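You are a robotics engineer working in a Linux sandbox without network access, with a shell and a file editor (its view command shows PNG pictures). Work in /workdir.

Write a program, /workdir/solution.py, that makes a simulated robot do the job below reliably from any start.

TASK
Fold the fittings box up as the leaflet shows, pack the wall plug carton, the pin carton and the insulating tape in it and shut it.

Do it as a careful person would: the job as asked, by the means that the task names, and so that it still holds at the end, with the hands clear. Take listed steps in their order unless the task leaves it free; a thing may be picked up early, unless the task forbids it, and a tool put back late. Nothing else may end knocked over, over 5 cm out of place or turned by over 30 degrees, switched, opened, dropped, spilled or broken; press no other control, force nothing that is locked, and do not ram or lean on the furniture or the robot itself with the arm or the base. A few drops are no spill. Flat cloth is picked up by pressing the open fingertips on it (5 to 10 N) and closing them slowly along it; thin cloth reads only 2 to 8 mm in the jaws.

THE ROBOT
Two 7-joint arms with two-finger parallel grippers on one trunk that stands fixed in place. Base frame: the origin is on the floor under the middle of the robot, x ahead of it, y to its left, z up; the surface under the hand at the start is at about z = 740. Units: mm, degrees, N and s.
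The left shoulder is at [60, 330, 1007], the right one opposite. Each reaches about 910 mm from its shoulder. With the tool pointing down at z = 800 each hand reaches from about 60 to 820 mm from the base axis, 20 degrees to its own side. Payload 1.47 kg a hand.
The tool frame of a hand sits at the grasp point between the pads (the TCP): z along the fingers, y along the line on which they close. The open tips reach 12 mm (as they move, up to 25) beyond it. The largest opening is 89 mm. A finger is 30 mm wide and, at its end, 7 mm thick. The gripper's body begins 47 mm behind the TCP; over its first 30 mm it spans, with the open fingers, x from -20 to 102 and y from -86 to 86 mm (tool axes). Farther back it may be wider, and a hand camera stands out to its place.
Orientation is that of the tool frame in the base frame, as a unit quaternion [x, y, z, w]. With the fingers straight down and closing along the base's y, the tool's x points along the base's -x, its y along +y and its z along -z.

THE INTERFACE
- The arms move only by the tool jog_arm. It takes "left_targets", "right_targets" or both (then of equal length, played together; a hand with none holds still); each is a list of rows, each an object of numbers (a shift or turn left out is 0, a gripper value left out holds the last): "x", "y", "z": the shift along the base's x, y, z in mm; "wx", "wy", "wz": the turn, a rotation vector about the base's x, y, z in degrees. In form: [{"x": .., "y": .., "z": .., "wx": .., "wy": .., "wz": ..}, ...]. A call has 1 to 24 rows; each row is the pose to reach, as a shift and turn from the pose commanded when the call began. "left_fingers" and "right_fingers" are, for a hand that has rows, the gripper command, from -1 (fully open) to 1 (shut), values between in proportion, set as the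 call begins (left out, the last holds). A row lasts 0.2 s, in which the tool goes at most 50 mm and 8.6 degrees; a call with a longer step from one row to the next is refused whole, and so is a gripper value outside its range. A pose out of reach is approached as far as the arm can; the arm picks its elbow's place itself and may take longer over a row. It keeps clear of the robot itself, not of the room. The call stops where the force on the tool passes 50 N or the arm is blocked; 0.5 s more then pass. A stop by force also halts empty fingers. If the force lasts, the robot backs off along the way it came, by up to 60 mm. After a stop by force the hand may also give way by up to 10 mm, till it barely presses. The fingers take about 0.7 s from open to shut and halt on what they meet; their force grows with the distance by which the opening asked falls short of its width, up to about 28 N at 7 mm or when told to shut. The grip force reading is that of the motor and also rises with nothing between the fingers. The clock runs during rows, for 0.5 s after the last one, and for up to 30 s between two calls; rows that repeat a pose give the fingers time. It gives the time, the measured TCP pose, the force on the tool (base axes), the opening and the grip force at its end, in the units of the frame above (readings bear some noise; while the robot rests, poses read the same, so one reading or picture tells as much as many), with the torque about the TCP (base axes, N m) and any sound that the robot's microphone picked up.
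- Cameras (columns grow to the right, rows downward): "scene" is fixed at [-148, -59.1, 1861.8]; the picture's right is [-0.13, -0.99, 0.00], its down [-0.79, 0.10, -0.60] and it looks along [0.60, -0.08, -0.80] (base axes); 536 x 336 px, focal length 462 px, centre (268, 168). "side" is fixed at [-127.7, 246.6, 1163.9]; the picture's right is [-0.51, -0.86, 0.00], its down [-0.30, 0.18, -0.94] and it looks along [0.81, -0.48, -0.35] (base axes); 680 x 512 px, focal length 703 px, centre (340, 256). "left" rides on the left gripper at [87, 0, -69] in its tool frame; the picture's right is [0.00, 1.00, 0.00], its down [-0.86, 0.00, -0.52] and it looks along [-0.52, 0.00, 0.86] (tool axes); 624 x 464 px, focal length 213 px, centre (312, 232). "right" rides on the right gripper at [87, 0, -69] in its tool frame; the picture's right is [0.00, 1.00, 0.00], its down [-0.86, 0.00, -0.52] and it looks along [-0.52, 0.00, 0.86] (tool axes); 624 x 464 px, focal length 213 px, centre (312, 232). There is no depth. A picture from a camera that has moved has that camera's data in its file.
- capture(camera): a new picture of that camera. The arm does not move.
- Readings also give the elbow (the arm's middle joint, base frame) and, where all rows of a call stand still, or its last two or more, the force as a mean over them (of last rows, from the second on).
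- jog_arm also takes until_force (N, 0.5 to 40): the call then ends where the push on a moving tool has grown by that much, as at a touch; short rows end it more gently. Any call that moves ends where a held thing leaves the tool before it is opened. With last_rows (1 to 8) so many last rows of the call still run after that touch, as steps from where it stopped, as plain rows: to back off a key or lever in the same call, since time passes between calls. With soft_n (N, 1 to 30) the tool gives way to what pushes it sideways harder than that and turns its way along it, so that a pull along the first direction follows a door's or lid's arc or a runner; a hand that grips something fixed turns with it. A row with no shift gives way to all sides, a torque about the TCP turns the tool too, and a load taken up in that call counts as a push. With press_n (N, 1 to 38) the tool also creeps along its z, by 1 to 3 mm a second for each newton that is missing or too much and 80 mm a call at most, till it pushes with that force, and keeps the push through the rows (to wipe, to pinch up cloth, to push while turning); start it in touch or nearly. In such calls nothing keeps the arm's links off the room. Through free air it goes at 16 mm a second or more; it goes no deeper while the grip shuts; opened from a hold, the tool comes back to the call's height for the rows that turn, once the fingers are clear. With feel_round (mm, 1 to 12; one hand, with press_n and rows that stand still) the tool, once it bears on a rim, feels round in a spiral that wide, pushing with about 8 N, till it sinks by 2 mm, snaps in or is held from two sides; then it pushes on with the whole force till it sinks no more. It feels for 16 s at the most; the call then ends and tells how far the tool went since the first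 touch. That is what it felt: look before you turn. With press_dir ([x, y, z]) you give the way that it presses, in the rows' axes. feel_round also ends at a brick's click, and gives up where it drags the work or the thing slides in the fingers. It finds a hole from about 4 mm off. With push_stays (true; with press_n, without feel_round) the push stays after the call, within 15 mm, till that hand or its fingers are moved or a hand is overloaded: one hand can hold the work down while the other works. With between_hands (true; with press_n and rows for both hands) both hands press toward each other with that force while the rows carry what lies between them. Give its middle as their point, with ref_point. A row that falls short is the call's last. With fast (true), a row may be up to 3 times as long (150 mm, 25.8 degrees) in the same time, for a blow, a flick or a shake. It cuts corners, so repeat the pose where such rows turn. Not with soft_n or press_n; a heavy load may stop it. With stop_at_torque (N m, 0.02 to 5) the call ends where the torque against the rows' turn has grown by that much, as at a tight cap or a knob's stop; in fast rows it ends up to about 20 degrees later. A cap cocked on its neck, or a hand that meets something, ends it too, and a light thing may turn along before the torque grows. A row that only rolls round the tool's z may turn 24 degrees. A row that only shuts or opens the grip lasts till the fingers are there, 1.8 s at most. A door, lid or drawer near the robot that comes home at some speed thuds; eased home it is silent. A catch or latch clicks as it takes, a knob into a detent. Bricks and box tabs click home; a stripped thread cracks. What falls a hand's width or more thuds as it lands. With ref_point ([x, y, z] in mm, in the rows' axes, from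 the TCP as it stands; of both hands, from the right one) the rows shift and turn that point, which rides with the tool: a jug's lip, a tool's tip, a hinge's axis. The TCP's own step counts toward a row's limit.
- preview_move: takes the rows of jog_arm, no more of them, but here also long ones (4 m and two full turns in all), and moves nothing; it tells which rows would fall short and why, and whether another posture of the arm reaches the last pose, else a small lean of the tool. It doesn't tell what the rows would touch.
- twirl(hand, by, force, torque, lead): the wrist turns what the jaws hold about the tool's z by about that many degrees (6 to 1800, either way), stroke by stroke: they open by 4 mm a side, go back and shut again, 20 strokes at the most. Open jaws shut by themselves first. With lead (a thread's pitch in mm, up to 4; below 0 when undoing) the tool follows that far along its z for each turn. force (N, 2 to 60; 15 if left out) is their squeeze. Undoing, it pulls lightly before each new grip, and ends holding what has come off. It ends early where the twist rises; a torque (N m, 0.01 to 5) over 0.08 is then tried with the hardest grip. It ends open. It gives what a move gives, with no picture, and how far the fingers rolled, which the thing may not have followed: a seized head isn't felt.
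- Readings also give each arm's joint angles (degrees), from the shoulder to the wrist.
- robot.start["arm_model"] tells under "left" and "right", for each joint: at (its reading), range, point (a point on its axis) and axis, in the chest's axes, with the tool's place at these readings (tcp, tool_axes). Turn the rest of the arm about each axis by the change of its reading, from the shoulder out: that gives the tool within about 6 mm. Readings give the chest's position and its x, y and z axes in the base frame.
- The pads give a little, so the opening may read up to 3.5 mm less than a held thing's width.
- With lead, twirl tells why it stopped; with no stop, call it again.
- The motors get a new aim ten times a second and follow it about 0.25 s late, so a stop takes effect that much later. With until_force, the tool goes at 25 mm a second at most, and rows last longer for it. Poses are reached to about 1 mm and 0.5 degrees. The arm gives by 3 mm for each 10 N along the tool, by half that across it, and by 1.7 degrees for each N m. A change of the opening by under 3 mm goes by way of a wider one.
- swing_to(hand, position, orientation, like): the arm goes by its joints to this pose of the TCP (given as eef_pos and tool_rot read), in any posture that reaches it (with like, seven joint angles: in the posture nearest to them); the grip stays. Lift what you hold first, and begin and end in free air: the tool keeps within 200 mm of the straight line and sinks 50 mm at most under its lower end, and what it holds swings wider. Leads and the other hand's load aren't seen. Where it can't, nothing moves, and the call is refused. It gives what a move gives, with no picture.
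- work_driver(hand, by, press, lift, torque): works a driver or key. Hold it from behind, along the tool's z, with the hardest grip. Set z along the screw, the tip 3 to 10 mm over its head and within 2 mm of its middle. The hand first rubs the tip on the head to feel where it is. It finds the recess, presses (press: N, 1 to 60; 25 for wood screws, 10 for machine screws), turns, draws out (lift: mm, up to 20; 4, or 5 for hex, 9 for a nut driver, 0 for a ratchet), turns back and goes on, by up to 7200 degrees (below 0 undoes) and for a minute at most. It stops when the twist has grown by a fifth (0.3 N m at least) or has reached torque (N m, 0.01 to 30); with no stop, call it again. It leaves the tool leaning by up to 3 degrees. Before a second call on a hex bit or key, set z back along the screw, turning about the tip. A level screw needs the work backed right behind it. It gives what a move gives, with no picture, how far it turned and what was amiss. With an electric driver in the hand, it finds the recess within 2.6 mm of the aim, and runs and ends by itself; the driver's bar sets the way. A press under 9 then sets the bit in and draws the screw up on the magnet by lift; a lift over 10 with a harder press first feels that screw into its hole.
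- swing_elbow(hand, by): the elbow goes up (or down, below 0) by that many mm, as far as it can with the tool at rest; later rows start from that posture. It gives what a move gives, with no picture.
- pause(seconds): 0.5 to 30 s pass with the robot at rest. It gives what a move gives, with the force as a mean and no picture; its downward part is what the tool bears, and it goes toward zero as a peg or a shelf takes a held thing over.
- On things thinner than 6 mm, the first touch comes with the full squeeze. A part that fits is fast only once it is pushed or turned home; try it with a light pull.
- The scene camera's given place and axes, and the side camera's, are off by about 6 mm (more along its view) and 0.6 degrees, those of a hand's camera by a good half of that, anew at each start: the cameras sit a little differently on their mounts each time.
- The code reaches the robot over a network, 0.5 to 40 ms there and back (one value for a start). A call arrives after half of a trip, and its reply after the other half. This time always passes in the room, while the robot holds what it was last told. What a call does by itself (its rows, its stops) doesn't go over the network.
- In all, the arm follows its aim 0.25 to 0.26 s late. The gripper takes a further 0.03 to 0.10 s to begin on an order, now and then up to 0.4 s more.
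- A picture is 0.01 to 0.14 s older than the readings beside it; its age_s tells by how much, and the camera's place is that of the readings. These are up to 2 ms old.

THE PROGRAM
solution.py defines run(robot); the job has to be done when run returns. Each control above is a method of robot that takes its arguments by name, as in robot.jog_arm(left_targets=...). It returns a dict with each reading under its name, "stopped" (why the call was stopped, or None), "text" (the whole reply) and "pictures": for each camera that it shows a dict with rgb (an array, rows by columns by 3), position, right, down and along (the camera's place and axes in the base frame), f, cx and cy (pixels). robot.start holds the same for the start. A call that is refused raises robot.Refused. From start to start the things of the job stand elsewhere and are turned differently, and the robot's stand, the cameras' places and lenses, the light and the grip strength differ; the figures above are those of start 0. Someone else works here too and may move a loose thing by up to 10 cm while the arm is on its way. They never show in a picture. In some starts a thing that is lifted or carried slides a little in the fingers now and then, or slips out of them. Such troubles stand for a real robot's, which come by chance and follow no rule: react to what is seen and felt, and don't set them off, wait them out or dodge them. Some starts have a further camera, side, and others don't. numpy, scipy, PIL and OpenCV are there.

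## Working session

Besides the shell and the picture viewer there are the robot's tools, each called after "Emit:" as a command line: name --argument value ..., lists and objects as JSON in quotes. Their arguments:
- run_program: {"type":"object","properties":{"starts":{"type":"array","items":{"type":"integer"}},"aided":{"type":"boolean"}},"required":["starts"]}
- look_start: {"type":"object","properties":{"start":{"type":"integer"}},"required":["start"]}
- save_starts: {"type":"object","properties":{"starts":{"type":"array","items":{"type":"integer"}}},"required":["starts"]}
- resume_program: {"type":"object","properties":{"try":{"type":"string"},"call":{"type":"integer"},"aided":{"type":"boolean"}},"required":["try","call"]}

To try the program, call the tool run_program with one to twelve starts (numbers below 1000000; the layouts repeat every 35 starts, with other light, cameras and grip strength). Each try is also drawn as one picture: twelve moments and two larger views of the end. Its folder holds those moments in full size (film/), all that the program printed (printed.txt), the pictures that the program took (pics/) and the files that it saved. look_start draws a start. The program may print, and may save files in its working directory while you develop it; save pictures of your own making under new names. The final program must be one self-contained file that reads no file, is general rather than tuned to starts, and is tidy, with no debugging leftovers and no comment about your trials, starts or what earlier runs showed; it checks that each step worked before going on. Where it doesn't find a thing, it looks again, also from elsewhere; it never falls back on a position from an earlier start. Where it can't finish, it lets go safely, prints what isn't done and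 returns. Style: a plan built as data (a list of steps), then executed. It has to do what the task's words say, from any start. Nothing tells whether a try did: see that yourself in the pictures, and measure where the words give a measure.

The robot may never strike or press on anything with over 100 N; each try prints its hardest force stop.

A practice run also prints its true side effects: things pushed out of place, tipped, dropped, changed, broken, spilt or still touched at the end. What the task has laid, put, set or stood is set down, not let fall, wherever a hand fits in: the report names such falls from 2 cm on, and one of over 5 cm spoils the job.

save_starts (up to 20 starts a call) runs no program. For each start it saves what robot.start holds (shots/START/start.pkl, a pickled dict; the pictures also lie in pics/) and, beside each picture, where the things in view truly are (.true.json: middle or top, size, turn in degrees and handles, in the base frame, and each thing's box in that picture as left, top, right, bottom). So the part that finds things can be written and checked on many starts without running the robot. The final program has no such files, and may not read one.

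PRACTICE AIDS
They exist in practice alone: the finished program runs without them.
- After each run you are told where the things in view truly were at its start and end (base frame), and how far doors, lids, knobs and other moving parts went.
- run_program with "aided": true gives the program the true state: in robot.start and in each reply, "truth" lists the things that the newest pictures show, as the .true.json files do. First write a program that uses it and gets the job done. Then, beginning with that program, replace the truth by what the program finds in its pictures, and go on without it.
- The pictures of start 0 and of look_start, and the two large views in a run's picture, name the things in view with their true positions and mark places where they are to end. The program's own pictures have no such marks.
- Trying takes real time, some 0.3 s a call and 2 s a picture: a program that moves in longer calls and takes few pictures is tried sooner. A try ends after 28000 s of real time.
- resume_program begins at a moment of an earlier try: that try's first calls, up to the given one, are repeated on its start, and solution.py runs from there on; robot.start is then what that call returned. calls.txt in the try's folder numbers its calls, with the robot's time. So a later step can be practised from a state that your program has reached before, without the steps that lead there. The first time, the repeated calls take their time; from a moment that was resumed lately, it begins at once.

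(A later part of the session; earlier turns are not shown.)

```bash
cd /workdir; sed -n 1,470p w/p4.py
```

```text
# ---------------------------------------------------------------- hand ways, in the box's axes, for its left side

FRONT_CREASE, BACK_CREASE = vec(0, -48.6, 1), vec(0, 48.3, 1)
LID_CREASE, TUCK_CREASE = vec(0, 52, 53), vec(0, 56, 147.3)
FLOOR_GRIP = tip((40, -33, 1), aim(Y, X))
FRONT_GRIP = tip((45, -75, 1), aim(rot(Z, 15) @ Y, X))
EARS_GRIP = tip((-77.5, 9, 16), lean(-90, 38, -90))
WALL_GRIP = tip((-78.5, 0, 22), lean(0, 0, -90))
LID_GRIP = tip((-25, 56, 125), lean(0, 0, 180))
PACKING_TILT = 10   # a packing hand leans away from the open lid by this much
REFETCH = 80        # the penalty for having to move a thing once more
UPRIGHT = [(-PACKING_TILT, 0)]
IN_TRAY = lean(-90, PACKING_TILT, -90)
GATE = np.array([(215, 45, 36), (150, -5, 45)])     # things are carried round the open lid's side through these points
OVERHANG = 17       # how far the floor's middle is from the table's edge when the blank is gripped
PITCH = 12          # a hand that takes flat card slopes by this much, which keeps its wrist above the robot's base


def poke(u, v, z, tilt, yaw=0, width=0, finger=0):
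    """The fingertips at a point, coming from the left with the camera to the front."""
    return tip((u, v, z), rot(Z, yaw) @ lean(180, tilt, -90), width, finger)


def raised(pose, height):
    return Pose((*pose.p[:2], max(height, pose.p[2])), pose.R)


def under_card(grip):
    """A sloping hand whose open fingers lie above and below flat card, without lifting it."""
    return about(grip(0, 0, TIP), X, -PITCH) * grip + -5 * Z


def front_way(start, end):
    """Raises the front wall while the box goes from one place to another (base axes)."""
    return [mix(start, end, t) * about(FRONT_CREASE, X, -PITCH - (90 - PITCH) * t) * FRONT_GRIP for t in np.linspace(0, 1, 9)]


def floor_way(blank):
    """Comes up to the overhanging blank, reaches in over its front wall and lifts its floor (base axes)."""
    reach = under_card(FLOOR_GRIP)
    return [blank * pose for pose in (reach + vec(0, -80, 100), reach + vec(0, -80, 7), reach, about(BACK_CREASE, X, -PITCH) * FLOOR_GRIP)]


def edge_ways(edge):
    """Folds the back wall against the table's edge (base axes): the way there, the last push, the way back."""
    def held(pitch, d, z):
        return edge * Pose((0, d, z), rot(X, -pitch)) * Pose(-BACK_CREASE) * FLOOR_GRIP

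    def sunk(pitch, angle, off=0):
        c, s = cos_sin(angle)
        return held(pitch, -43 * c - s - off, c - 43 * s)

    there = [held(PITCH, 55, 2), held(22, 30, 1), held(45, -10, 1), held(60, -40, 1)] + [sunk(60, a) for a in (20, 40, 60, 76)]
    back = [sunk(45, 82, 7), sunk(32, 82, 12), held(28, -25, 13)] + [held(PITCH, OVERHANG + 48, z) for z in (13, 1)]
    return there, [sunk(60, a) for a in (82, 86, 90, 94, 98)], back


def ear_ways(back):
    """Pushes an ear round, far past square: the way there and the way out."""
    sign = -1 if back else 1

    def behind(angle, off=0):
        c, s = cos_sin(angle)
        if back:
            radius, tilt, yaw, crease = 32, 57, np.interp(angle, (0, 70, 140), (0, 15, 18)), vec(-78.4, 52.5, 20)
        else:
            radius, tilt, yaw, crease = np.interp(angle, (20, 60, 120, 145), (30, 21, 21, 30)), 45, 0, vec(-78.4, -48.5, 13)
        touch = crease + radius * vec(-c, sign * s, 0) + (1 + off) * vec(-s, -sign * c, 0)
        return poke(*touch + rot(Z, yaw) @ vec(-4, sign * np.clip(angle - 90, -15, 15), 0), tilt, yaw)

    there = [behind(0, 10) + vec(-45, 0, 15), behind(0, 10)] + [behind(a) for a in (20, 40, 60, 75, 90, 105, 120, 135, 150, 172 if back else 165)]
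    return there, [behind(a, 3) for a in (145, 120, 105, 90)] + [behind(90) + vec(-70, 0, 15)]


def ears_pitched(angle):
    """Pitching the pinched ears toward each other draws the back wall upright."""
    return about(vec(-78, -7, 26), X, -angle) * EARS_GRIP + vec(0, 0, -4)


def under_flap(u, z, tilt, width=0):
    return poke(u, 0, z, tilt, 0, width, -1)


def outside_wall(u, z, tilt, width):
    return poke(u, 0, z, tilt, 0, width, 1)


def behind_wing(angle, off=0):
    c, s = cos_sin(angle)
    touch = vec(-72.5, 55, 108) + np.interp(angle, (120, 160), (28, 33)) * vec(-c, -s, 0) + (1 + off) * vec(-s, c, 0)
    R = rot(Z, np.interp(angle, (0, 60, 150), (-15, 0, 15))) @ lean(180, 60, 0)
    return tip(touch + vec(-5 * s, -7 * np.clip((angle - 90) / 20, -1, 1), 0), R)


def tuck_bent(angle):
    return about(TUCK_CREASE, X, angle) * tip((-12, 56, 165), lean(0, 40, 0))


def over_lid(radius, angle, pitch, finger):
    """One of two parted fingertips on an arc about the lid's crease."""
    c, s = cos_sin(angle)
    return tip(LID_CREASE + radius * vec(0, -s, c), lean(-90, pitch, 0), 36, finger)


def lid_way(ajar):
    """Straddles the edge of a lid that leans forward by so much, which curls the tuck in, and draws it down."""
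    arc = [over_lid(87, angle, np.interp(angle, (25, 80), (0, 25)), 1) for angle in np.linspace(ajar + 12, 86, 11)]
    return [arc[0] + rot(X, ajar) @ (50 * Z)] + arc


SIDE_VIEW = poke(-190, 20, 110, 50)
NUDGE = [poke(*point, 58, -20) for point in ((-150, 90, 30), (-74, 90, 24), (-66, 70, 26), (-66, 63, 26), (-66, 63, 26), (-66, 66, 26),
                                             (-66, 70, 26), (-66, 74, 26), (-74, 90, 24), (-160, 90, 30))]
EARS_WAY = [SIDE_VIEW] + [pose for back in (True, False) for way in ear_ways(back) for pose in way]
PINCH_WAY = [EARS_GRIP + 80 * Z, EARS_GRIP, ears_pitched(38)]
ROLL_WAY = [under_flap(-215, 110, 52), under_flap(-215, 12, 52), under_flap(-128, 66, 45), outside_wall(-84, 33, 45, 40), outside_wall(-83, 14, 0, 40)]
WING_IN = [behind_wing(0, 18) + vec(-70, 0, 30), behind_wing(0, 18)] + [behind_wing(a) for a in (10, 30, 50, 70, 90, 110, 130, 150, 164)]
WING_OUT = [behind_wing(a, 4) for a in (150, 125, 100, 85)] + [behind_wing(85) + vec(-70, -10, 40), behind_wing(85) + vec(-110, -10, 130)]
BACKSTOP = [poke(0, 66, 36, 64, -24) + shift for shift in (vec(-190, 10, 90), vec(-130, 30, 20), vec(0, 12, 0), 0)]
TUCK_WAY = [tuck_bent(a) for a in (0, 15, 30, 50, 70, 88, 105)]
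PUSH_LID = [over_lid(*row, -1) for row in ((57, 73, 18), (59, 78, 10), (61, 83, 2), (62, 87, -4), (62, 91, -8))]


def for_side(way, side):
    return [sided(pose, side) for pose in way]


HANDY = ((535, 472, 480), (10, -95, 215), (-91, -74, -55))     # x, y and yaw that suit both arms at a table turned -90, -45 and 0
FOLDING = [(hand, for_side(way, hand)) for way in (ROLL_WAY, EARS_WAY[::3]) for hand in HANDS] + [
    ('left', PINCH_WAY), ('left', NUDGE[:4]), ('right', front_way(Pose(), Pose())[-1:])]
CLOSING = [('left', BACKSTOP), ('right', [sided(LID_GRIP, 'right')] + TUCK_WAY[::3]), ('left', [LID_GRIP + 90 * Z, LID_GRIP])] + [
    (hand, for_side(WING_IN[::3], hand)) for hand in HANDS] + [('right', lid_way(0)[::5] + PUSH_LID[-1:])] + [
    (hand, [Pose((0, 0, z), IN_TRAY) for z in (150, 30)]) for hand in HANDS]


def hand_balls(way, width=0):
    """Balls (middle and radius) round a hand in each pose of a way."""
    balls = np.vstack([Arm.fingers(width), Arm.HAND[:-1]])
    return np.vstack([np.c_[pose(balls[:, :3]), balls[:, 3]] for pose in way])


def tray_solids(pose, height=193):
    return {'tray': (pose, vec(-80, -50, 0), vec(80, 50, 54)), 'lid': (pose, vec(-110, 48, 0), vec(110, 66, height))}


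def card_balls(way, folds):
    """Points all over the card, all along its way."""
    points = np.vstack([part for rim, _ in Box(Pose(), folds).rims() for part in (rim[::2], (rim[::4] + rim.mean(0)) / 2)])
    return np.vstack([np.c_[pose(points), np.zeros(len(points))] for pose in along(way, 25, 5)])


def lowest(balls, table):
    return balls[balls[:, 2] - balls[:, 3] < table + 32]


LOW_WAYS = [for_side(way, hand) for way in (ROLL_WAY[:3], EARS_WAY) for hand in HANDS] + [NUDGE, PINCH_WAY]
HANDS_SWEEP = lowest(np.vstack([hand_balls(along(way)) for way in LOW_WAYS]), 0)


@dataclass
class Carry:
    """A way to move a thing: the hand, its pose on the thing, and the width that it grips."""
    name: str
    hand: str
    grasp: Pose
    width: float

    def way(self, route):
        return [place * self.grasp for place in route]

    def approach(self, place):
        """Two poses over a thing: one in free air, and one from which the camera sees it well."""
        hover = place * self.grasp * Pose((0, 0, -60)) + 50 * Z
        return [hover + 110 * Z, hover]

    def whole_way(self, route):
        return self.approach(route[0]) + self.way(route)

    def slot(self, tray):
        return Pose(tray(THINGS[self.name].slot), tray.R @ IN_TRAY @ self.grasp.R.T)

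    def route_to(self, tray, start, side, turn, spot):
        """The thing's poses on its way round one side of the open lid. At a spot it is turned by about so much."""
        turn += wrapped(self.slot(tray).yaw - start.yaw - turn)
        route = [start + 32 * Z] + [Pose(tray(*spot, 32), rot(Z, turn * t) @ start.R) for t in (0, 0.33, 0.66, 1)]
        (wide, level, z), gate = GATE
        onward = [(side * max(side * spot[0], wide), spot[1], z), (side * wide, min(spot[1], level), z), gate * (side, 1, 1)]
        return route + [Pose(tray(point), route[-1].R) for point in onward]

    def route_into(self, tray, side):
        slot, (u, v, _) = self.slot(tray), THINGS[self.name].slot
        return [Pose(tray(*point, 70), slot.R) for point in (GATE[1, :2] * (side, 1), (u, -6), (u, v))] + [slot]


# ---------------------------------------------------------------- the job

class Job:
    """What is known of the box, the table and the things, and the steps that work on them."""

    def __init__(self, robot):
        self.rig = Rig(robot)
        self.eyes = Eyes(self.rig)
        self.rig.solids['trunk'] = (Pose(), vec(-150, -430, 0), vec(155, 430, 740))
        self.box = self.table = self.edge = self.folding = self.closing = None
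        self.things = {}        # name: pose of each thing that lies on the table
        self.views = []         # the latest pictures of the box

    # ---- looking

    def on_box(self, way, side='left'):
        return self.box.pose * sided(way, side) if isinstance(way, Pose) else [self.on_box(pose, side) for pose in way]

    def nearer(self, point):
        return min(HANDS, key=lambda hand: np.linalg.norm(point - self.rig.arm[hand].shoulder))

    def lookout(self, hand, point, bearing=0, distance=280, tilt=0):
        """A pose from which a hand's camera sees a point; far points are seen with a lean."""
        out = (point - self.rig.arm[hand].shoulder)[:2]
        R = lean(bearing_of(-out), max(tilt, np.interp(np.linalg.norm(out), (450, 900), (0, 45))), bearing_of(out) + bearing)
        return Pose(point - distance * R[:, 2], R)

    def look_from(self, hand, pose):
        self.rig.enter(hand, [pose])
        self.rig.grip(hand, 0)
        return self.eyes.view(hand)

    def rest(self, *hands):
        for hand in hands:
            home = Pose((390, -410 * SIDE[hand], TOP + 290), lean(0, 0, 0))
            if gap(self.rig.aimed[hand], home)[0] > 20:
                self.rig.enter(hand, [home])

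    def views_from(self, hands, rise):
        """What some hands see; those that hold no card go so much higher for it."""
        places = {hand: self.rig.aimed[hand] for hand in hands if rise and not 1 < self.rig.width(hand) < 9}
        if places:
            self.rig.both({hand: pose + rise * Z for hand, pose in places.items()})
        self.rig.wait(0.5)
        views = [self.eyes.view(hand) for hand in hands]
        if places:
            self.rig.both(places)
        return views

    def see(self, hands=HANDS, **spread):
        """Finds the box anew. Creases that are named may be that far from what is expected; returns all angles."""
        spread = {name.replace('_', ' '): value for name, value in spread.items()}
        spread.setdefault('others', 4)
        for rise in (0, 40, 90):
            self.views = self.views_from(hands, rise)
            fits = [self.eyes.fit(self.views, self.box, spread)]
            if fits[0][1] < 0.6:
                fits.append(self.eyes.fit(self.views, self.eyes.search(self.views, self.box, 120, (-25, 0, 25)), spread))
            box, found = max(fits, key=lambda fit: fit[1])
            if found > 0.3:
                self.settle(box.pose)
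                return box.folds
        raise Failed('the box is not to be seen')

    def settle(self, pose):
        """Notes where the box stands, for the arms to keep clear of it."""
        self.box.pose = pose
        if self.box.folds['back']:
            self.rig.card = tray_solids(pose, 54 if self.box.folds['lid'] > 45 else 193)

    def on_table(self, point, margin=0):
        t, d = self.table.inv()(point)[:2]
        return t > margin and margin < d < self.rig.solids['wall'][1][1] - margin and t < 780

    def overboard(self, points):
        """A penalty for carrying a thing through points from which it could fall off the table."""
        return np.maximum(0, 35 - self.table.inv()(points)[:, :2].min(1)).sum() / 2

    def in_box(self, point):
        return box_distance(self.box.pose.inv()(point)[:2], vec(-70, -42), vec(70, 42)) == 0

    def look_for(self, name):
        """Looks for a thing where it was last seen, then over the box and all along the table."""
        spots = [self.things[name].p] if name in self.things else []
        for spot in spots + [self.box.pose.p] + [self.table(t, d, 0) for t, d in ((100, 280), (550, 230), (100, 80), (330, 250), (750, 200))]:
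            hand = self.nearer(spot)
            self.rest(OTHER[hand])
            pose = self.eyes.thing([self.look_from(hand, self.lookout(hand, spot, distance=300))], THINGS[name], TOP, self.on_table)
            if pose:
                self.things[name] = pose
                break
        self.rest(hand)
        return pose

    def find(self, name):
        if not self.look_for(name):
            raise Failed(f'the {name} is not to be found')

    def note_room(self, views):
        self.table = self.eyes.table(views, self.box.pose)
        leaflet = self.eyes.stand(views, self.table)
        left, front = vec(0, 400) if leaflet is None else leaflet - 10
        self.rig.solids.update(table=(self.table, vec(0, 0, -TOP), vec(1500, 800, -20)),
                               leaflet=(self.table * Pose((left, front, 0), rot(X, -27)), vec(0, 0, 0), vec(1100, 100, 300)),
                               others=(self.table, vec(695, 220, 0), vec(1500, 600, 110)),
                               wall=(self.table, vec(-1500, front + 195, -TOP), vec(2500, front + 300, 2000)))

    def survey(self):
        """Finds the blank, the table and the things, and from several views how the cameras sit."""
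        views = [self.eyes.view(hand, self.rig.robot.start['pictures'][hand]) for hand in HANDS]
        self.box = self.eyes.blank(views)
        if self.box:
            self.note_room(views)
        self.rest('left')
        for attempt in range(3):
            for hand in ('right', 'left'):
                spot = self.box.pose(0, 40, 0) if self.box else vec(550, -250 * SIDE[hand], TOP)
                views += [self.look_from(hand, self.lookout(hand, spot, *how)) for how in ((-65, 310), (65, 240))]
                self.rest(hand)
            self.box = self.eyes.blank(views[-2:]) or self.eyes.blank(views[-4:])
            if self.box:
                self.box, found = self.eyes.fit(views[-4:] if attempt else views, self.box, {'others': 0.3}, calibrate=True)
                if min(self.eyes.fit([view], self.box, {'others': 0.3}, fixed=True)[1] for view in views[-4:]) > 0.5:
                    break
        else:
            raise Failed('the blank is not to be found')
        self.box = Box(self.box.pose)
        self.note_room(views)
        for name, thing in THINGS.items():
            pose = self.eyes.thing(views, thing, TOP, self.on_table)
            if pose:
                self.things[name] = pose
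            else:
                self.find(name)
        self.rest(*HANDS)

    # ---- choosing places

    def easiest(self, places, ways):
        """Of the best few (penalty, place) options, the place at which the arms get through some (hand, way) pairs best."""
        return cheapest(best_few(places, 60), lambda place, _: (self.rig.ease(hand, [place * pose for pose in way]) for hand, way in ways))[1]

    def choose_places(self):
        """Where to fold the back wall, where the side walls, and where to pack and shut the box."""
        front = self.table.inv()(self.rig.solids['leaflet'][0].p)[1]

        def round_about(wanted):
            for x, y, yaw in itertools.product(range(-45, 46, 15), range(-90, 91, 15), range(-8, 9, 4)):
                place = shifted(wanted, x, y, yaw)
                t, d = self.table.inv()(place([(u, v, 0) for u in (-80, 80) for v in (-50, 55)]))[:, :2].T
                if t.min() > 20 and d.min() > -15 and d.max() < front - 130:
                    yield (x ** 2 + (y / 2) ** 2 + (5 * yaw) ** 2) / 35 + max(0, -d.min()), place

        def hindrance(place):
            rooms = [room_between(HANDS_SWEEP[::3], THINGS[name].solid(place.inv() * spot)) for name, spot in self.things.items()]
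            return 10 * np.sum(np.array(rooms) < 14) + max(0, self.table.inv()(place(-250, 145, 0))[1] - front + 90) / 4

        handy = flat(*(np.interp(self.table.yaw, (-90, -45, 0), values) for values in HANDY), TOP)
        self.folding = self.easiest([(cost + hindrance(place), place) for cost, place in round_about(handy)], FOLDING)
        gates = np.vstack([GATE, GATE * (-1, 1, 1)])
        self.closing = self.easiest([(cost + self.overboard(place(gates)), place) for cost, place in round_about(self.folding)], CLOSING)
        edges = [self.table * flat(t, 0, 0) for t in range(220, 461, 20)]
        self.edge = min(edges, key=lambda edge: gap(edge, self.box.pose)[0] / 8
                        + self.rig.ease('right', self.edge_way(edge * flat(0, OVERHANG, 0), edge)))

    def edge_way(self, blank, edge):
        """All that the right hand does from coming up to the blank until it holds the front wall upright."""
        there, _, back = edge_ways(edge)
        return floor_way(blank) + there[1::2] + back[1:] + front_way(blank, self.folding)[::2]

    # ---- moving things

    def room_for(self, balls, name, tray=None):
        """The least gap between some balls and what stands on the table, one thing aside."""
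        solids = [solid for key, solid in (self.rig.solids | (tray_solids(tray) if tray else self.rig.card)).items() if key != 'table']
        solids += [THINGS[key].solid(place) for key, place in self.things.items() if key != name]
        return min(room_between(balls, solid) for solid in solids)

    def grasps(self, name, place, leans, tray=None):
        """Some (penalty, carry) options for taking a thing with a hand that is tilted and turned as given."""
        thing = THINGS[name]
        bearings = range(0, 360, 45) if thing.round else (0, 180) if tray else (0, 90, 180, 270)
        for hand, bearing, (tilt, skew) in itertools.product(HANDS, bearings, leans):
            width = thing.size[1] if bearing % 180 == 0 else thing.size[0]
            grasp = flat(0, 0, bearing + skew) * tip((-tilt / 7, 0, 6 + 10 * abs(cos_sin(tilt)[1])), lean(180, tilt, 0), width)
            stretch = self.rig.arm[hand].stretch(place * grasp)
            if stretch < 640:
                squeeze = max(0, 6 - self.room_for(hand_balls([place * grasp], min(width + 24, WIDE)), name, tray))
                cost = max(tilt, 0) / 4 + 1.5 * abs(skew) + (width - thing.size[1]) / 3 + max(0, stretch - 600) / 2 + 12 * squeeze
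                yield cost, Carry(name, hand, grasp, width)

    def packing(self, name, start, tray, limit):
        """The penalty and the best choice for taking a thing from above and bringing it into the tray."""
        u, v = tray.inv()(start.p)[:2]
        options = []
        for (cost, carry), side in itertools.product(self.grasps(name, start, UPRIGHT, tray), (-1, 1)):
            first, last = carry.way([start, carry.slot(tray)])
            outward = [bearing_of(pose.p - self.rig.arm[carry.hand].shoulder) for pose in (first, last)]
            least = wrapped(last.yaw - first.yaw)
            for turn in (least - 360, least, least + 360):
                roll = wrapped(first.yaw - outward[0]) + turn + outward[0] - outward[1]
                if abs(turn) < 260 and abs(roll) < 215:
                    options += [(cost + abs(turn) / 15 + 10 * (side != SIDE[carry.hand]) + k, (carry, side, turn, spot))
                                for k, spot in enumerate(((u, v), (255 * side, v), (255 * side, 60)))]

        def further(choice, _):
            carry, side = choice[:2]
            route = carry.route_to(tray, start, *choice[1:])
            steps = along(route, 40, 20)
            yield self.overboard([place.p for place in steps])
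            yield 6 * max(0, 10 - self.room_for(hand_balls(carry.way(steps), carry.width), name, tray))
            yield self.rig.ease(carry.hand, carry.whole_way([start] + route + carry.route_into(tray, side)))

        return cheapest(options, further, limit)

    def free_spots(self, carry, busy):
        """Some (penalty, route) options for setting a thing down where it is clear of some balls, the nearest first."""
        name, thing, start, arm = carry.name, THINGS[carry.name], self.things[carry.name], self.rig.arm[carry.hand]
        spots = self.table(grid(np.arange(45, 646, 20), np.arange(45, 566, 20), [0]).reshape(-1, 3))
        spots = spots[cKDTree(busy[:, :2]).query(spots[:, :2])[0] > thing.size[1] / 2 + 12]
        for spot, turn in itertools.product(sorted(spots, key=lambda spot: np.linalg.norm(spot - start.p)), (0, -50, 50, -100, 100)):
            swung = bearing_of(spot - arm.shoulder) - bearing_of(start.p - arm.shoulder)
            end = flat(*spot[:2], start.yaw + swung + turn, TOP)
            if not 330 < arm.stretch(end * carry.grasp) < 635:
                continue
            corners = np.c_[end(thing.corners), np.full(len(thing.corners), 5)]
            room = self.room_for(np.vstack([hand_balls(carry.way([end]), carry.width + 24), corners]), name)
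            if room > 8 and room_between(busy, thing.solid(end)) > 13:
                route = [mix(start, end, t) + 35 * Z for t in (0.2, 0.4, 0.6, 0.8, 1)] + [end]
                if self.room_for(hand_balls(carry.way(route), carry.width), name) > 8:
                    brink = max(0, 70 - self.table.inv()(spot)[:2].min())
                    yield np.linalg.norm(spot - start.p) / 25 + abs(turn) / 15 + max(0, 30 - room) / 2 + brink / 3, route

    def parking(self, name, busy, dislike, limit):
        """The best carry and route that move a thing clear of some balls, to where it is easy to pack from."""
        start, options = self.things[name], []
        for tilt in (0, 25, 42, 55):
            grasps = best_few(self.grasps(name, start, [(tilt, skew) for skew in (0, -15, 15, -30, 30)]), 6)
            for cost, carry in best_few([(cost + self.rig.ease(carry.hand, carry.whole_way([start])) / 2, carry) for cost, carry in grasps], 2):
                for extra, route in itertools.islice(self.free_spots(carry, busy), 120 if cost < limit else 0):
                    awkward = min([REFETCH] + [grasp[0] for grasp in self.grasps(name, route[-1], UPRIGHT, self.closing)])
                    options.append((cost + extra + awkward + dislike(route[-1]), (carry, route, awkward)))

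        def further(choice, margin):
            carry, route, awkward = choice
            yield self.rig.ease(carry.hand, carry.whole_way([start] + route[-2:]))
            yield self.packing(name, route[-1], self.closing, min(margin + awkward, REFETCH))[0] - awkward

        choice = cheapest(best_few(options, 60), further, limit)[1]
        return choice and choice[:2]

    def has(self, carry):
        """Whether a hand holds its thing. If not, it draws back and the thing is looked for."""
        rig, hand = self.rig, carry.hand
        if abs(rig.width(hand) - carry.width) < 6:
            return True
        self.things[carry.name] = flat(*rig.at(hand).p[:2], 0, TOP)
        rig.let_go(hand, min(rig.width(hand) + 8, WIDE))
        rig.go(hand, raised(rig.aimed[hand], TOP + 240))
        self.find(carry.name)
        return False

    def take(self, carry, route):
        """Grips a thing after a last look at it, in a posture that suits its route. Says whether that worked."""
        rig, hand, thing, known = self.rig, carry.hand, THINGS[carry.name], self.things[carry.name]
        above, hover = carry.approach(known)
        self.rest(OTHER[hand])
        rig.enter(hand, carry.whole_way([known] + route))
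        rig.go(hand, hover, min(carry.width + 24, WIDE))
        seen = self.eyes.thing(self.views_from([hand], 0), thing, TOP, self.on_table) or known
        turn = 0 if thing.round else wrapped(2 * (seen.yaw - known.yaw)) / 2
        self.things[carry.name] = seen = flat(*seen.p[:2], known.yaw + turn, TOP)
        if gap(seen, known)[0] > 25 or abs(turn) > 25:
            rig.go(hand, above)
```

```bash
cd /workdir; sed -n 471,910p w/p4.py
```

```text
            return False
        rig.go(hand, seen * carry.grasp + 35 * Z)
        if not rig.move({hand: seen * carry.grasp}, step=8, until_force=8):
            rig.grip(hand, 0)
        return self.has(carry)

    def bring(self, carry, route):
        """Carries a thing through some poses of its own. Says whether it is still held."""
        way = carry.way(route)
        stopped = self.rig.move({carry.hand: [raised(self.rig.aimed[carry.hand], way[0].p[2])] + way}, step=30)
        if not self.has(carry):
            return False
        if stopped:
            raise Failed(stopped)
        return True

    def set_down(self, carry, place, play):
        """Lowers a thing till it touches, and lets go if that is at its place. Says whether it was."""
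        rig, hand, goal = self.rig, carry.hand, place * carry.grasp
        above = rig.aimed[hand]
        rig.move({hand: goal + -8 * Z}, step=8, until_force=3)
        there = rig.at(hand).p[2] < goal.p[2] + 13
        if there:
            rig.let_go(hand, min(rig.width(hand) + play, WIDE))
            self.things[carry.name] = place
        rig.go(hand, raised(above, goal.p[2] + 50), step=25)
        return there

    def park(self, carry, route):
        """Moves a thing along a route on the table; if its end is taken, it goes back and all things are looked for anew."""
        if not self.take(carry, route):
            return
        home = self.things[carry.name]
        for way in (route, route[-2::-1] + [home + 35 * Z, home]):
            if not self.bring(carry, way[:-1]):
                return
            if self.set_down(carry, way[-1], 20):
                break
        else:
            raise Failed(f'the {carry.name} cannot be set down')
        self.rig.go(carry.hand, carry.approach(way[-1])[0])
        if way is not route:
            for name in list(self.things):
                self.find(name)

    def make_room(self, for_folding):
        """Puts aside what lies on the blank or in its way to the edge; later, what is in the way of the folding."""
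        goal = self.edge * flat(0, OVERHANG, 0)
        busy = card_balls([self.box.pose, goal], {})
        later = np.vstack([lowest(card_balls([goal, self.folding, self.closing], {'back': 70}), TOP),
                           np.c_[self.folding(HANDS_SWEEP[:, :3]), HANDS_SWEEP[:, 3]]])
        if for_folding:
            busy = np.vstack([busy, later])
        for _ in range(9):
            names = [name for name, place in self.things.items() if room_between(busy, THINGS[name].solid(place)) < 10]
            if not names:
                return
            for name in sorted(names, key=lambda name: -self.table.inv()(self.things[name].p)[1]):
                choice = self.parking(name, busy, lambda place: 40 * (room_between(later, THINGS[name].solid(place)) < 12), 450)
                if choice:
                    self.park(*choice)
                    break
            else:
                raise Failed(f'there is no room to put the {name} aside')
        raise Failed('things stay in the way')

    # ---- folding the tray

    def overhangs(self):
        """Whether the blank lies so that a finger can go under its floor, clear of the table's edge."""
        off = self.edge.inv() * self.box.pose
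        return abs(off.p[0]) < 35 and abs(off.yaw) < 10 and -27 < off([(25, -33, 0), (55, -33, 0)])[:, 1].max() < -8

    def slide_to_edge(self):
        """Presses on the blank and slides it till its front hangs over the table's edge."""
        rig, goal, gain = self.rig, self.edge * flat(0, OVERHANG, 0), 1.0
        hand = self.nearer(self.box.pose.p)
        self.rest(OTHER[hand])
        grips = [tip((0, 60, 0), lean(0, 0, bearing), 66) for bearing in (-90, 0, 90, 180)]
        press = min(grips, key=lambda grip: rig.ease(hand, [self.on_box(grip) + 230 * Z, self.on_box(grip), goal * grip]))
        rig.enter(hand, [self.on_box(press) + 230 * Z, self.on_box(press), goal * press])
        rig.grip(hand, 66)
        self.see([hand], others=0.5)
        for _ in range(8):
            if self.overhangs():
                return
            start = self.box.pose
            end = mix(start, goal, gain)
            rig.go(hand, start * press + 14 * Z)
            rig.go(hand, [start * press + -3 * Z] * 2, step=7)
            rig.go(hand, end * press + -3 * Z, step=25)
            rig.go(hand, [end * press + 30 * Z, goal * press + 230 * Z])
            self.see([hand], others=0.5)
            gain = float(np.clip(0.95 * gap(start, end)[0] / (gap(start, self.box.pose)[0] + 0.1), 1, 1.6))
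        raise Failed('the blank does not slide')

    def holds_card(self, hand, thickness=2):
        return abs(self.rig.width(hand) - thickness) < 0.55 * thickness

    def pinch(self, hand, thickness=2):
        self.rig.grip(hand, 0)
        if not self.holds_card(hand, thickness):
            raise Failed(f'the {hand} hand missed the card')

    def pinch_floor(self):
        way = floor_way(self.box.pose)
        self.rig.go('right', way[2], step=15)
        self.rig.go('right', way[2] + 4 * Z, 12)
        self.rig.go('right', way[3], step=15)
        self.pinch('right')

    def grip_floor(self):
        """The right hand pinches the floor and the front wall together, while the left one watches."""
        rig = self.rig
        for _ in range(3):
            self.rest('right')
            rig.enter('left', [self.lookout('left', self.box.pose(-80, 40, 0), distance=350, tilt=30)])
            rig.grip('left', 0)
            rig.enter('right', self.edge_way(self.box.pose, self.edge))
            rig.grip('right', 26)
            self.see(['left'], others=0.5)
            if self.overhangs():
                rig.go('right', floor_way(self.box.pose)[1])
                self.pinch_floor()
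                return
            self.slide_to_edge()
        raise Failed('the blank does not stay at the edge')

    def fold_back_wall(self):
        """Bends the back wall far past upright against the table's edge, so that it stays up."""
        rig, place = self.rig, self.edge * flat(0, OVERHANG, 0)
        there, push, back = edge_ways(self.edge)
        for again in (True, False):
            try:
                rig.go('right', there, step=25)
                for pose in push:
                    rig.go('right', pose, step=8)
                    if np.linalg.norm(rig.force('right')) > 10:
                        break
                rig.wait(5)
            finally:
                rig.move({'right': push[0]}, step=10)
                rig.go('right', back, step=15)
            rig.grip('right', 12)
            rig.go('right', place * under_card(FLOOR_GRIP) + 4 * Z, step=15)
            rig.go('right', [place * under_card(grip) for grip in (FLOOR_GRIP, FRONT_GRIP)], 26, step=15)
            view = self.eyes.view('left')
            self.box = max((Box(place, {'back': angle}) for angle in range(4, 101, 8)), key=lambda box: view.support(place, box.rims()))
            if self.see(['left'], back=10)['back'] > 64:
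                return
            if again:
                self.pinch_floor()
        raise Failed('the back wall does not stay up')

    def raise_front_wall(self):
        """The right hand takes the front wall alone, turns it upright and keeps hold of it."""
        way = front_way(self.box.pose, self.folding)
        self.rig.go('right', way[0], step=15)
        self.pinch('right')
        self.rig.enter('left', self.ears_way(self.folding, 'left', 130))
        self.rig.go('right', way[1:])
        self.box.folds.update(front=88, back=71)
        self.settle(self.folding)
        if not self.holds_card('right'):
            raise Failed('the front wall slipped out')

    @staticmethod
    def ears_way(place, hand, height=0):
        way = [SIDE_VIEW + vec(-height / 2, 0, height)] + EARS_WAY[::3] + (NUDGE[:4] if hand == 'left' else [])
        return [place * pose for pose in for_side(way, hand)]

    def fold_ears(self, hand):
        """Folds both ears of a side in. On the left the back wall is then nudged forward."""
        rig, ears = self.rig, {f'{hand} back ear': ear_ways(True), f'{hand} front ear': ear_ways(False)}
        if hand == 'right':
            rig.enter(hand, self.ears_way(self.box.pose, hand, 40))
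        rig.go(hand, self.on_box(SIDE_VIEW, hand), 0)
        self.see(back=8)
        for _ in range(3):
            for name, (there, out) in ears.items():
                rig.go(hand, self.on_box(there, hand), step=20)
                rig.wait(4)
                rig.go(hand, self.on_box(out, hand), step=20)
                self.box.folds[name] = 94
            if hand == 'left':
                rig.go(hand, self.on_box(NUDGE), step=25)
                self.box.folds['back'] = 77
            rig.go(hand, self.on_box(SIDE_VIEW, hand))
            self.see(back=8)
            ears = {name: way for name, way in ears.items() if not self.eyes.folded(self.views[HANDS.index(hand):][:1], self.box, name)}
            if not ears:
                return
        raise Failed(f'the {hand} ears do not stay in')

    def hold_ears(self):
        """The left hand pinches the tips of both left ears, which holds the front and the back wall upright."""
        rig = self.rig
        rig.enter('left', self.on_box(PINCH_WAY), [self.on_box(way, 'right') for way in (EARS_WAY[::3], ROLL_WAY)])
        rig.go('left', self.on_box(EARS_GRIP + 50 * Z), 24)
        rig.go('left', self.on_box(EARS_GRIP), step=20)
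        self.pinch('left')
        rig.go('left', self.on_box([ears_pitched(angle) for angle in (0, 10, 20, 30, 38)]), turn=4)
        rig.let_go('right', 25)
        rig.go('right', rig.aimed['right'] + 110 * Z)
        rig.go('left', rig.aimed['left'] + 3 * Z)
        rig.go('right', rig.aimed['right'] + self.box.pose.R @ vec(80, -60, 40))
        self.box.folds.update({'back': 88, 'left back ear': 90, 'left front ear': 90})
        if not self.holds_card('left'):
            raise Failed('the ears slipped out')

    def roll_wall(self, hand):
        """Lifts a side flap, rolls it over the ears and presses the ridge till its tabs click home."""
        rig, holder = self.rig, OTHER[hand]

        def go(*way, width=None, **options):
            rig.go(hand, self.on_box(way, hand), width, **options)

        ahead = [self.closing * sided(WALL_GRIP, hand)] if hand == 'right' else []
        rig.enter(hand, self.on_box(ROLL_WAY, hand) + ahead)
        rig.grip(hand, 0)
        self.see()
        held, clicks = rig.aimed[holder], rig.clicks
        tilt = about(vec(-81 * SIDE[hand], 0, 0), Y, -9 * SIDE[hand])
        rig.both({holder: self.box.pose * tilt * self.box.pose.inv() * held, hand: self.on_box(under_flap(-215, 12, 52), hand)}, turn=4)
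        go(under_flap(-176, 12, 52), step=20)
        rig.both({holder: held, hand: self.on_box(under_flap(-168, 28, 52), hand)}, turn=4)
        go(under_flap(-150, 50, 50), under_flap(-128, 66, 45), step=15)
        go(under_flap(-122, 66, 45, 40), width=40)
        go(under_flap(-90, 66, 45, 40), step=15)
        go(outside_wall(-84.5, 33, 45, 40), step=15)
        go(outside_wall(-83, 28, 30, 40), outside_wall(-83, 22, 15, 40), outside_wall(-83, 14, 0, 40), step=10, turn=5)
        for across in (-78, -80, -76):
            go(outside_wall(-82.5, 12, 0, 20), width=20)
            rig.grip(hand, 20)
            go(outside_wall(-82, 12, 0, 7), width=0)
            rig.grip(hand, 0)
            rig.grip(hand, 20)
            go(outside_wall(-88, 70, 0, 20))
            go(outside_wall(across, 62, 0, 0), width=0)
            go(outside_wall(across, 46, 0, 0), step=5)
            go(outside_wall(across, 66, 0, 0))
            if rig.clicks > clicks:
                self.box.folds.update({f'{hand} {name}': 90 for name in ('outer', 'ridge', 'inner')})
                return
            go(outside_wall(-88, 66, 0, 40), width=40)
            go(outside_wall(-88, 14, 0, 40), step=15)
        raise Failed(f'the {hand} wall does not lock')

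    def grip_wall(self):
        self.rig.go('right', self.on_box(WALL_GRIP + 45 * Z, 'right'), 24)
        self.rig.go('right', self.on_box(WALL_GRIP, 'right'), step=20)
        self.pinch('right', 6.5)

    def hold_wall(self):
        """The right hand takes the box over by its finished wall."""
        self.grip_wall()
        self.rig.let_go('left', 24)
        self.rig.go('left', [self.rig.aimed['left'] + self.box.pose.R @ shift for shift in (vec(0, 0, 110), vec(-80, -30, 140))])
        self.box.folds.update(front=86, back=86)

    def leave(self, hand):
        """Takes a hand up and off to its own side of the box."""
        local = self.box.pose.inv() * self.rig.aimed[hand]
        height = max(local.p[2], 110)
        self.rig.go(hand, self.on_box([raised(local, height), Pose((230 * SIDE[hand], min(local.p[1], -10), max(height, 190)), local.R)]))

    def set_tray(self):
        """Slides the tray, held by its right wall, to where it is packed and shut, and lets go of it."""
        self.leave('left')
        self.rig.go('right', self.closing * self.box.pose.inv() * self.rig.aimed['right'], step=20)
        self.settle(self.closing)
        self.rig.let_go('right', 18)
        self.leave('right')
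        self.see()

    # ---- packing and shutting

    def put_in(self, carry, side):
        """Looks where the tray stands, sets a held thing down in it and checks that it lies there."""
        hand = carry.hand
        for _ in range(3):
            self.see([hand])
            route = carry.route_into(self.box.pose, side)
            if not self.bring(carry, route[:-1]):
                return
            if self.set_down(carry, route[-1], 8):
                self.rig.go(hand, self.on_box(Pose((0, -15, 190), lean(0, 0, -90))), 60)
                self.see([hand])
                self.leave(hand)
                if not self.eyes.thing(self.views, THINGS[carry.name], route[-1].p[2], self.in_box):
                    self.look_for(carry.name)
                return
            if not self.bring(carry, route[1::-1]):
                return
        raise Failed(f'the {carry.name} does not go into the tray')

    def pack(self, name):
        """Sets a thing down in the tray, after fetching it nearer if it cannot well be taken from above."""
        for _ in range(8):
            start, tray = self.things[name], self.box.pose
            if self.in_box(start.p):
                del self.things[name]
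                return
            self.rest(*HANDS)
            cost, choice = self.packing(name, start, tray, 300)
            nearer = self.parking(name, vec(*start.p, 0)[None], lambda place: 0, cost - 20) if cost > REFETCH else None
            if nearer:
                self.park(*nearer)
            elif choice:
                carry, side = choice[:2]
                route = carry.route_to(tray, start, *choice[1:]) + carry.route_into(tray, side)
                if self.take(carry, route) and self.bring(carry, carry.route_to(tray, self.things[name], *choice[1:])):
                    self.put_in(carry, side)
            else:
                raise Failed(f'the {name} is out of reach')
        raise Failed(f'the {name} could not be packed')

    def fold_wing(self, hand):
        """One hand pinches the upright lid while the other pushes a wing round, far past square."""
        rig, holder, name = self.rig, OTHER[hand], f'{hand} wing'
        rig.enter(holder, self.on_box([LID_GRIP + 110 * Z, LID_GRIP], holder) + (self.on_box(TUCK_WAY[::3]) if holder == 'right' else []))
        rig.grip(holder, 60)
        rig.enter(hand, self.on_box(WING_OUT[-1:] + WING_IN[::2], hand))
        rig.grip(hand, 0)
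        self.see()
        rig.go(holder, self.on_box(LID_GRIP + 90 * Z, holder))
        rig.go(holder, self.on_box(LID_GRIP, holder), step=25)
        self.pinch(holder)
        for _ in range(3):
            rig.go(hand, self.on_box(WING_IN, hand), step=20)
            rig.wait(4)
            rig.go(hand, self.on_box(WING_OUT, hand), step=20)
            self.box.folds[name] = 96
            self.see()
            if self.eyes.folded(self.views, self.box, name):
                break
        else:
            raise Failed(f'the {name} does not stay in')
        if holder == 'left':
            rig.let_go(holder, 30)
            rig.go(holder, [rig.aimed[holder] + self.box.pose.R @ shift for shift in (vec(0, 0, 100), vec(-200, -30, 100))])
            rig.go(hand, rig.aimed[hand] + 40 * Z)

    def fold_tuck(self):
        """The left fingers go behind the box as a stop; the right ones bend the tuck over."""
        rig = self.rig
        rig.enter('left', self.on_box(BACKSTOP))
        rig.go('left', self.on_box(BACKSTOP[:-1]), 0)
        rig.go('left', self.on_box(BACKSTOP[-1]), step=10)
        rig.let_go('right', 16)
        rig.go('right', self.on_box(TUCK_WAY[0]))
        self.pinch('right')
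        rig.go('right', self.on_box(TUCK_WAY[1:]))
        rig.wait(4)
        rig.go('right', self.on_box([tuck_bent(85), tuck_bent(62)]))
        rig.let_go('right', 20)
        off = rig.aimed['right'] * Pose((0, 0, -55))
        rig.go('right', [off, off + self.box.pose.R @ vec(0, -25, 60)])
        self.box.folds['tuck'] = 61

    def shut_lid(self):
        """One fingertip draws the lid down with the tuck curled in; the other pushes it home."""
        rig, way = self.rig, lid_way(0)
        above = way[0] + 40 * Z
        rig.enter('right', self.on_box([above] + way[::5] + PUSH_LID[-1:]))
        rig.grip('right', 36)
        for _ in range(3):
            rig.go('right', self.on_box([raised(way[0], 190), way[0]]))
            rig.go('right', self.on_box(way[1:]), step=10)
            rig.go('right', self.on_box(PUSH_LID), step=10, turn=4)
            rig.wait(4)
            rig.go('right', rig.aimed['right'] + 80 * Z, step=15)
            rig.go('right', self.on_box(above))
            self.box.folds.update(back=91, lid=90, tuck=85)
            self.see(['right'])
            if self.eyes.folded(self.views, self.box, 'lid'):
                return
            self.box.folds.update(lid=self.eyes.likeliest(self.views, self.box, 'lid', range(0, 71, 5))[1], tuck=62)
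            way = lid_way(self.see(['right'], lid=8, tuck=12)['lid'])
        raise Failed('the lid does not stay shut')

    def clear_hands(self):
        self.rig.go('left', self.on_box(BACKSTOP[-2::-1]), step=25)
        self.rest(*HANDS)

    def give_up(self):
        """Sets down what the hands hold, opens them a little and draws them back."""
        rig = self.rig
        for hand in HANDS:
            rig.aimed[hand] = rig.at(hand)
            holding = rig.last[hand + '_gripper_force'] > 5
            if holding and rig.width(hand) > 25:
                rig.move({hand: Pose((*rig.aimed[hand].p[:2], TOP + 25), rig.aimed[hand].R)}, step=8, until_force=3)
            if holding:
                rig.let_go(hand, min(rig.width(hand) + 16, WIDE))
            if rig.aimed[hand].p[2] < TOP + 230:
                back = rig.aimed[hand] * Pose((0, 0, -90))
                rig.move({hand: [back, raised(back, TOP + 250)]}, step=20)


PLAN = [
    ('find the box and the things', Job.survey),
    ('choose where to work', Job.choose_places),
    ("clear the blank's way", Job.make_room, False),
    ('slide the blank to the edge', Job.slide_to_edge),
    ('make room for folding', Job.make_room, True),
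    ('grip the blank', Job.grip_floor),
    ('fold the back wall up', Job.fold_back_wall),
    ('fold the front wall up', Job.raise_front_wall),
    ('fold the left ears in', Job.fold_ears, 'left'),
    ('hold the walls by the left ears', Job.hold_ears),
    ('fold the right ears in', Job.fold_ears, 'right'),
    ('roll the right wall', Job.roll_wall, 'right'),
    ('hold the right wall', Job.hold_wall),
    ('roll the left wall', Job.roll_wall, 'left'),
    ('set the tray down', Job.set_tray),
    ('pack the wall plug carton', Job.pack, 'wall plug carton'),
    ('pack the pin carton', Job.pack, 'pin carton'),
    ('pack the insulating tape', Job.pack, 'insulating tape'),
    ('fold the right wing in', Job.fold_wing, 'right'),
    ('fold the left wing in', Job.fold_wing, 'left'),
    ('fold the tuck', Job.fold_tuck),
    ('shut the lid', Job.shut_lid),
    ('take the hands away', Job.clear_hands),
]


def run(robot):
    job = Job(robot)
    for done, (title, step, *arguments) in enumerate(PLAN):
        try:
            step(job, *arguments)
        except (Failed, robot.Refused) as trouble:
            print(f'Could not {title}: {trouble}.')
            print('Not done:', '; '.join(entry[0] for entry in PLAN[done:]))
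            job.give_up()
            return
    print('The box is folded, packed and shut.')
```

```bash
cd /workdir; cat w/dev2.py; cat w/t6.py; cat w/an.py
```

```text
# ================================================================ dev harness (never in the final program)
import pickle, time, traceback
np.set_printoptions(precision=1, suppress=True, linewidth=200)
LOG = open('log.txt', 'w')
def say(*a): print(*a, file=LOG, flush=True)
class DevRig(Rig):
    n = 0
    def __init__(self, robot):
        super().__init__(robot); self.T = {}; self.note(robot.start)
    def note(self, rep):
        for t in rep.get('truth') or []: self.T[t['name'].replace('fittings box ', '')] = dict(t, t=self.last['time'])
    def call(self, control, **a):
        self.n += 1
        try: rep = super().call(control, **a)
        except self.robot.Refused as e: say('   REFUSED', control, str(e)[:200]); raise
        self.note(rep)
        if rep.get('stopped') and 'as much as was asked' not in rep['stopped']: say(f'   [{self.n}] stopped:', rep['stopped'][:90], self.width('left'), self.width('right'))
        for l in rep.get('text', '').split('\n'):
            if l.startswith('heard'): say(f'   [{self.n}]', l[:80])
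        if control != 'capture':
            print(self.n, control, f"{self.last['time']:.0f}", self.state(), *(f"{h[0]}: {self.at(h).p.round()} F{self.force(h).round()} w{self.width(h)} {self.J(h)}" for h in HANDS), file=FULL, flush=True)
            for h in HANDS:
                if np.linalg.norm(self.force(h)) > 22: say(f'   [{self.n}] force', h, self.force(h))
        if control == 'swing_to' and np.abs(np.array(a['like']) - self.last[a['hand'] + '_joint angles']).max() > 12: say('   swing wanted', np.round(a['like']), 'got', self.J(a['hand']))
        return rep
    def ranked_postures(self, hand, way, pa):
        q, c = super().ranked_postures(hand, way, pa)
        if c[0] > 70: say('   posture', hand, np.round(np.degrees(q[0])), 'cost', round(c[0]))
        return q, c
    def J(self, h): return np.round(self.last[h + '_joint angles']).astype(int)
    def true_box(self):
        t = self.T.get('fittings box'); return t and flat(*t['centre'][:2], t['yaw'], TOP)
    def state(self):
        sh = lambda n: ''.join(w[0] for w in n.replace('wing', 'G').split()).upper()
        done = self.clicks > 1
        s = ' '.join(f"{sh(n)}={t['now']:.0f}" + ('' if t['t'] == self.last['time'] else '?') for n, t in sorted(self.T.items()) if abs(t.get('now', 0)) > 2.5 and not (done and ('ear' in n or n.count(' ') > 1 and 'wing' not in n)))
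        t = self.T.get('fittings box')
        if t and JOB and JOB[0].box: s += f" | {np.round(JOB[0].box.pose.inv()(t['centre'])).astype(int)} {wrapped(t['yaw'] - JOB[0].box.pose.yaw):.0f} tilt {t['tilt']}"
        return s
FULL = open('full.txt', 'w'); JOB = []
class DevEyes(Eyes):
    def fit(self, views, box, spread, **k):
        r = super().fit(views, box, spread, **k); self.found = r[1]; return r
    def view(self, hand, picture=None):
        picture = picture or self.rig.picture(hand)
        pickle.dump(dict(hand=hand, pic={k: v for k, v in picture.items() if k != 'rgb'}, bulk=self.rig.bulk(), offsets=self.offsets, tints=self.tints, T=self.rig.T, now=self.rig.last['time'],
                         box=JOB[0].box and (JOB[0].box.pose.p, JOB[0].box.pose.R, JOB[0].box.folds)), open(f'view_{self.rig.n:03d}_{hand}.pkl', 'wb'))
        return super().view(hand, picture)
    def folded(self, views, box, name):
        a = super().folded(views, box, name); sc = [sum(v.rim_seen(Box(box.pose, box.folds | {name: x}), name) for v in views) for x in range(0, 111, 5)]
        say('   folded', name, a, round(max(sc[17:]), 1), round(max(sc[:15]), 1), 5 * int(np.argmax(sc))); return a
Rig, Eyes0, Eyes = DevRig, Eyes, DevEyes
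class DevJob(Job):
    def see(self, *a, **k):
        before = self.box.pose; folds = super().see(*a, **k)
        say(f'   see [{self.rig.n}] found {self.eyes.found:.2f} moved {(before.inv() * self.box.pose).p[:2]} {wrapped(self.box.pose.yaw - before.yaw):.1f} fw {folds["front"]:.0f} bw {folds["back"]:.0f} lid {folds["lid"]:.0f} :', self.rig.state())
        return folds
    def err(self, name):
        t = self.rig.T.get(name); p = self.things.get(name)
        return f"{name[:4]} {(p.p - t['centre'])[:2]} {0 if THINGS[name].round else wrapped(2 * (p.yaw - t['yaw'])) / 2:.0f} z{t['centre'][2] - TOP:.0f} t{t['tilt']}" if t and p else ''
    def survey(self):
        super().survey(); say('   offsets', *[o.round(2).tolist() for o in self.eyes.offsets.values()], 'table', self.table.p[:2], round(self.table.yaw, 2), 'leaflet', self.table.inv()(self.rig.solids['leaflet'][0].p)[:2], *map(self.err, THINGS))
    def choose_places(self):
        super().choose_places(); say('   W', self.folding.p[:2], round(self.folding.yaw), 'C', self.closing.p[:2], round(self.closing.yaw), 'edge', self.table.inv()(self.edge.p)[0].round())
    def look_for(self, name):
        r = super().look_for(name); say(f'   look_for [{self.rig.n}]', name, bool(r), self.err(name)); return r
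    def take(self, c, route):
        a = self.table.inv()(self.things[c.name].p)[:2].round(); r = super().take(c, route)
        say(f'   take [{self.rig.n}]', c.hand, 'tilt', round(math.degrees(math.acos(-c.grasp.R[2, 2]))), round(c.grasp.yaw), a, r, self.rig.width(c.hand), self.err(c.name)); return r
    def set_down(self, c, place, play):
        r = super().set_down(c, place, play)
        say(f'   set_down [{self.rig.n}]', self.table.inv()(place.p)[:2].round(), r, self.err(c.name)); return r
def plain(v):
    if isinstance(v, Pose): return ('#pose', v.p, v.R)
    if isinstance(v, Box): return ('#box', plain(v.pose), v.folds)
    if isinstance(v, dict): return {k: plain(x) for k, x in v.items()}
    if isinstance(v, (tuple, list)): return type(v)(map(plain, v))
    return v
def rich(v):
    if isinstance(v, tuple) and v and isinstance(v[0], str): return Pose(*v[1:]) if v[0] == '#pose' else Box(rich(v[1]), v[2])
    if isinstance(v, dict): return {k: rich(x) for k, x in v.items()}
    if isinstance(v, (tuple, list)): return type(v)(map(rich, v))
    return v
def run(robot):
    if RESUME:
        st = rich(pickle.load(open(f'/workdir/runs/{RESUME}/state_{FIRST}.pkl', 'rb')))
        class Again:
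            Refused = robot.Refused
            start = {**st['rig']['last'], 'arm_model': st['model'], **robot.start}
            def __getattr__(s, k): return getattr(robot, k)
        job = DevJob(Again()); vars(job).update(st['job']); vars(job.rig).update(st['rig']); vars(job.eyes).update(st['eyes'])
    else: job = DevJob(robot)
    JOB.append(job); g = job.rig; t0 = time.time()
    for i, (title, step, *a) in list(enumerate(PLAN))[FIRST:LAST + 1] + [(LAST + 1, (None, None))]:
        pickle.dump(plain(dict(model=g.robot.start['arm_model'], job={k: v for k, v in vars(job).items() if k not in ('rig', 'eyes', 'views')}, eyes=dict(tints=job.eyes.tints, offsets=job.eyes.offsets),
                               rig={**{k: v for k, v in vars(g).items() if k not in ('robot', 'arm')}, 'last': {k: v for k, v in g.last.items() if k != 'pictures'}})), open(f'state_{i}.pkl', 'wb'))
        if not title: break
        say(f'== {i} {title} [{g.n}] t={g.last["time"]:.0f} real={time.time() - t0:.0f}', g.state())
        try: getattr(job, step.__name__)(*a)
        except (Failed, robot.Refused) as e:
            say('FAILED', e, g.J('left'), g.J('right'), g.state()); print(f'FAILED {i} {title} [{g.n}]: {e}')
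            if GIVE_UP: job.give_up()
            return
        except Exception: say(traceback.format_exc()); print('CRASH', i, traceback.format_exc()[-300:]); return
    say('END', g.state(), f'real={time.time() - t0:.0f}'); print('END', g.state())
# held things in the hand camera + gate fits
exec(open('/workdir/w/vw.py').read().split("if __name__=='__main__':\n    V=views")[0])
ims=[]
for d in sys.argv[2:]:
  for s in views(d):
    v=None
    for k,th in THINGS.items():
        t=s['T'].get(k)
        if not t or t['t']!=s['now']: continue
        if np.linalg.norm(np.array(t['centre'])-s['pic']['position'])<150 and t['centre'][2]>TOP+30:
            v=mkview(s); z=t['centre'][2]-th.size[2]/2; e,p=v.thing(th,z,lambda p:True); P=flat(*t['centre'][:2],t['yaw'],z)
            print(d,s['n'],s['hand'][0],k[:3],round(e,1),p and (P.inv()*p).p.round(1), p and round(wrapped(2*(p.yaw-P.yaw))/2))
            if f"{s['n']}" in sys.argv[1].split(','):
                b=Eyes(None); b.offsets=s['offsets']; f=b.fit([v],mkbox(s),{'others':4}); im=draw(v,s['rgb'],f[0],[(th,p)]); cv2.putText(im,f"{s['n']}{s['hand'][0]}",(5,20),0,.7,(255,255,0),2); ims.append(im)
if ims: sheet(ims)
# anomalies in run logs: an.py RUN
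import sys,glob,re
for d in sorted(sum((glob.glob(f'/workdir/runs/{r}*') for r in sys.argv[1:]),[])):
    step=''; out=[]
    for l in open(d+'/log.txt'):
        l=re.sub(r'\s+',' ',l.strip())
        if l.startswith('=='): step=l.split()[1]; continue
        m=re.match(r'see \[(\d+)\] found (\S+) moved \[ ?(\S+) (\S+?) ?\] (\S+)(.*)',l)
        if m:
            n,f,x,y,a,rest=m.groups(); e=re.search(r'\| \[ ?(\S+) (\S+) \S+\] (\S+)',rest); err=e and (max(abs(float(e[1])),abs(float(e[2])))>4 or abs(float(e[3]))>2)
            if float(f)<.55 or err or step not in('3','10') and (max(abs(float(x)),abs(float(y)))>7.5 or abs(float(a))>3): out.append(f'<{step}> see[{n}] f{f} mv {x},{y},{a}'+(f' ERR {e[1]},{e[2]},{e[3]}' if err else ''))
            if step=='6':
                b=re.search(r'bw (\d+)',rest)
                if not 69<int(b[1])<80: out.append(f'<6> bw {b[1]}')
        elif l.startswith('folded'):
            w=l.split()
            if 'False' in l or float(w[-3])-float(w[-2])<1.5: out.append(f'<{step}> '+l)
        elif l.startswith(('take','set_down')):
            e=re.search(r'(True|False).*\[ ?(\S+) (\S+?) ?\] (\S+) z(\d+) t(\d+)',l)
            if 'False' in l or e and (max(abs(float(e[2])),abs(float(e[3])))>4.5 or abs(float(e[4]))>5 or int(e[6])>3): out.append(f'<{step}> '+l)
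        elif 'left the tool' in l:
            if step!='3': out.append(f'<{step}> '+l[:7]+'left-tool '+' '.join(l.split()[-2:]))
        elif l.startswith('posture'):
            if int(l.split()[-1])>140: out.append(f'<{step}> P'+l.split()[1][0]+l.split()[-1])
        elif l.startswith(('offsets','W ','END')) or 'heard: click' in l: pass
        else: out.append(f'<{step}> '+l[:150])
    print(d.split('/')[-1]+':',' | '.join(out))
```

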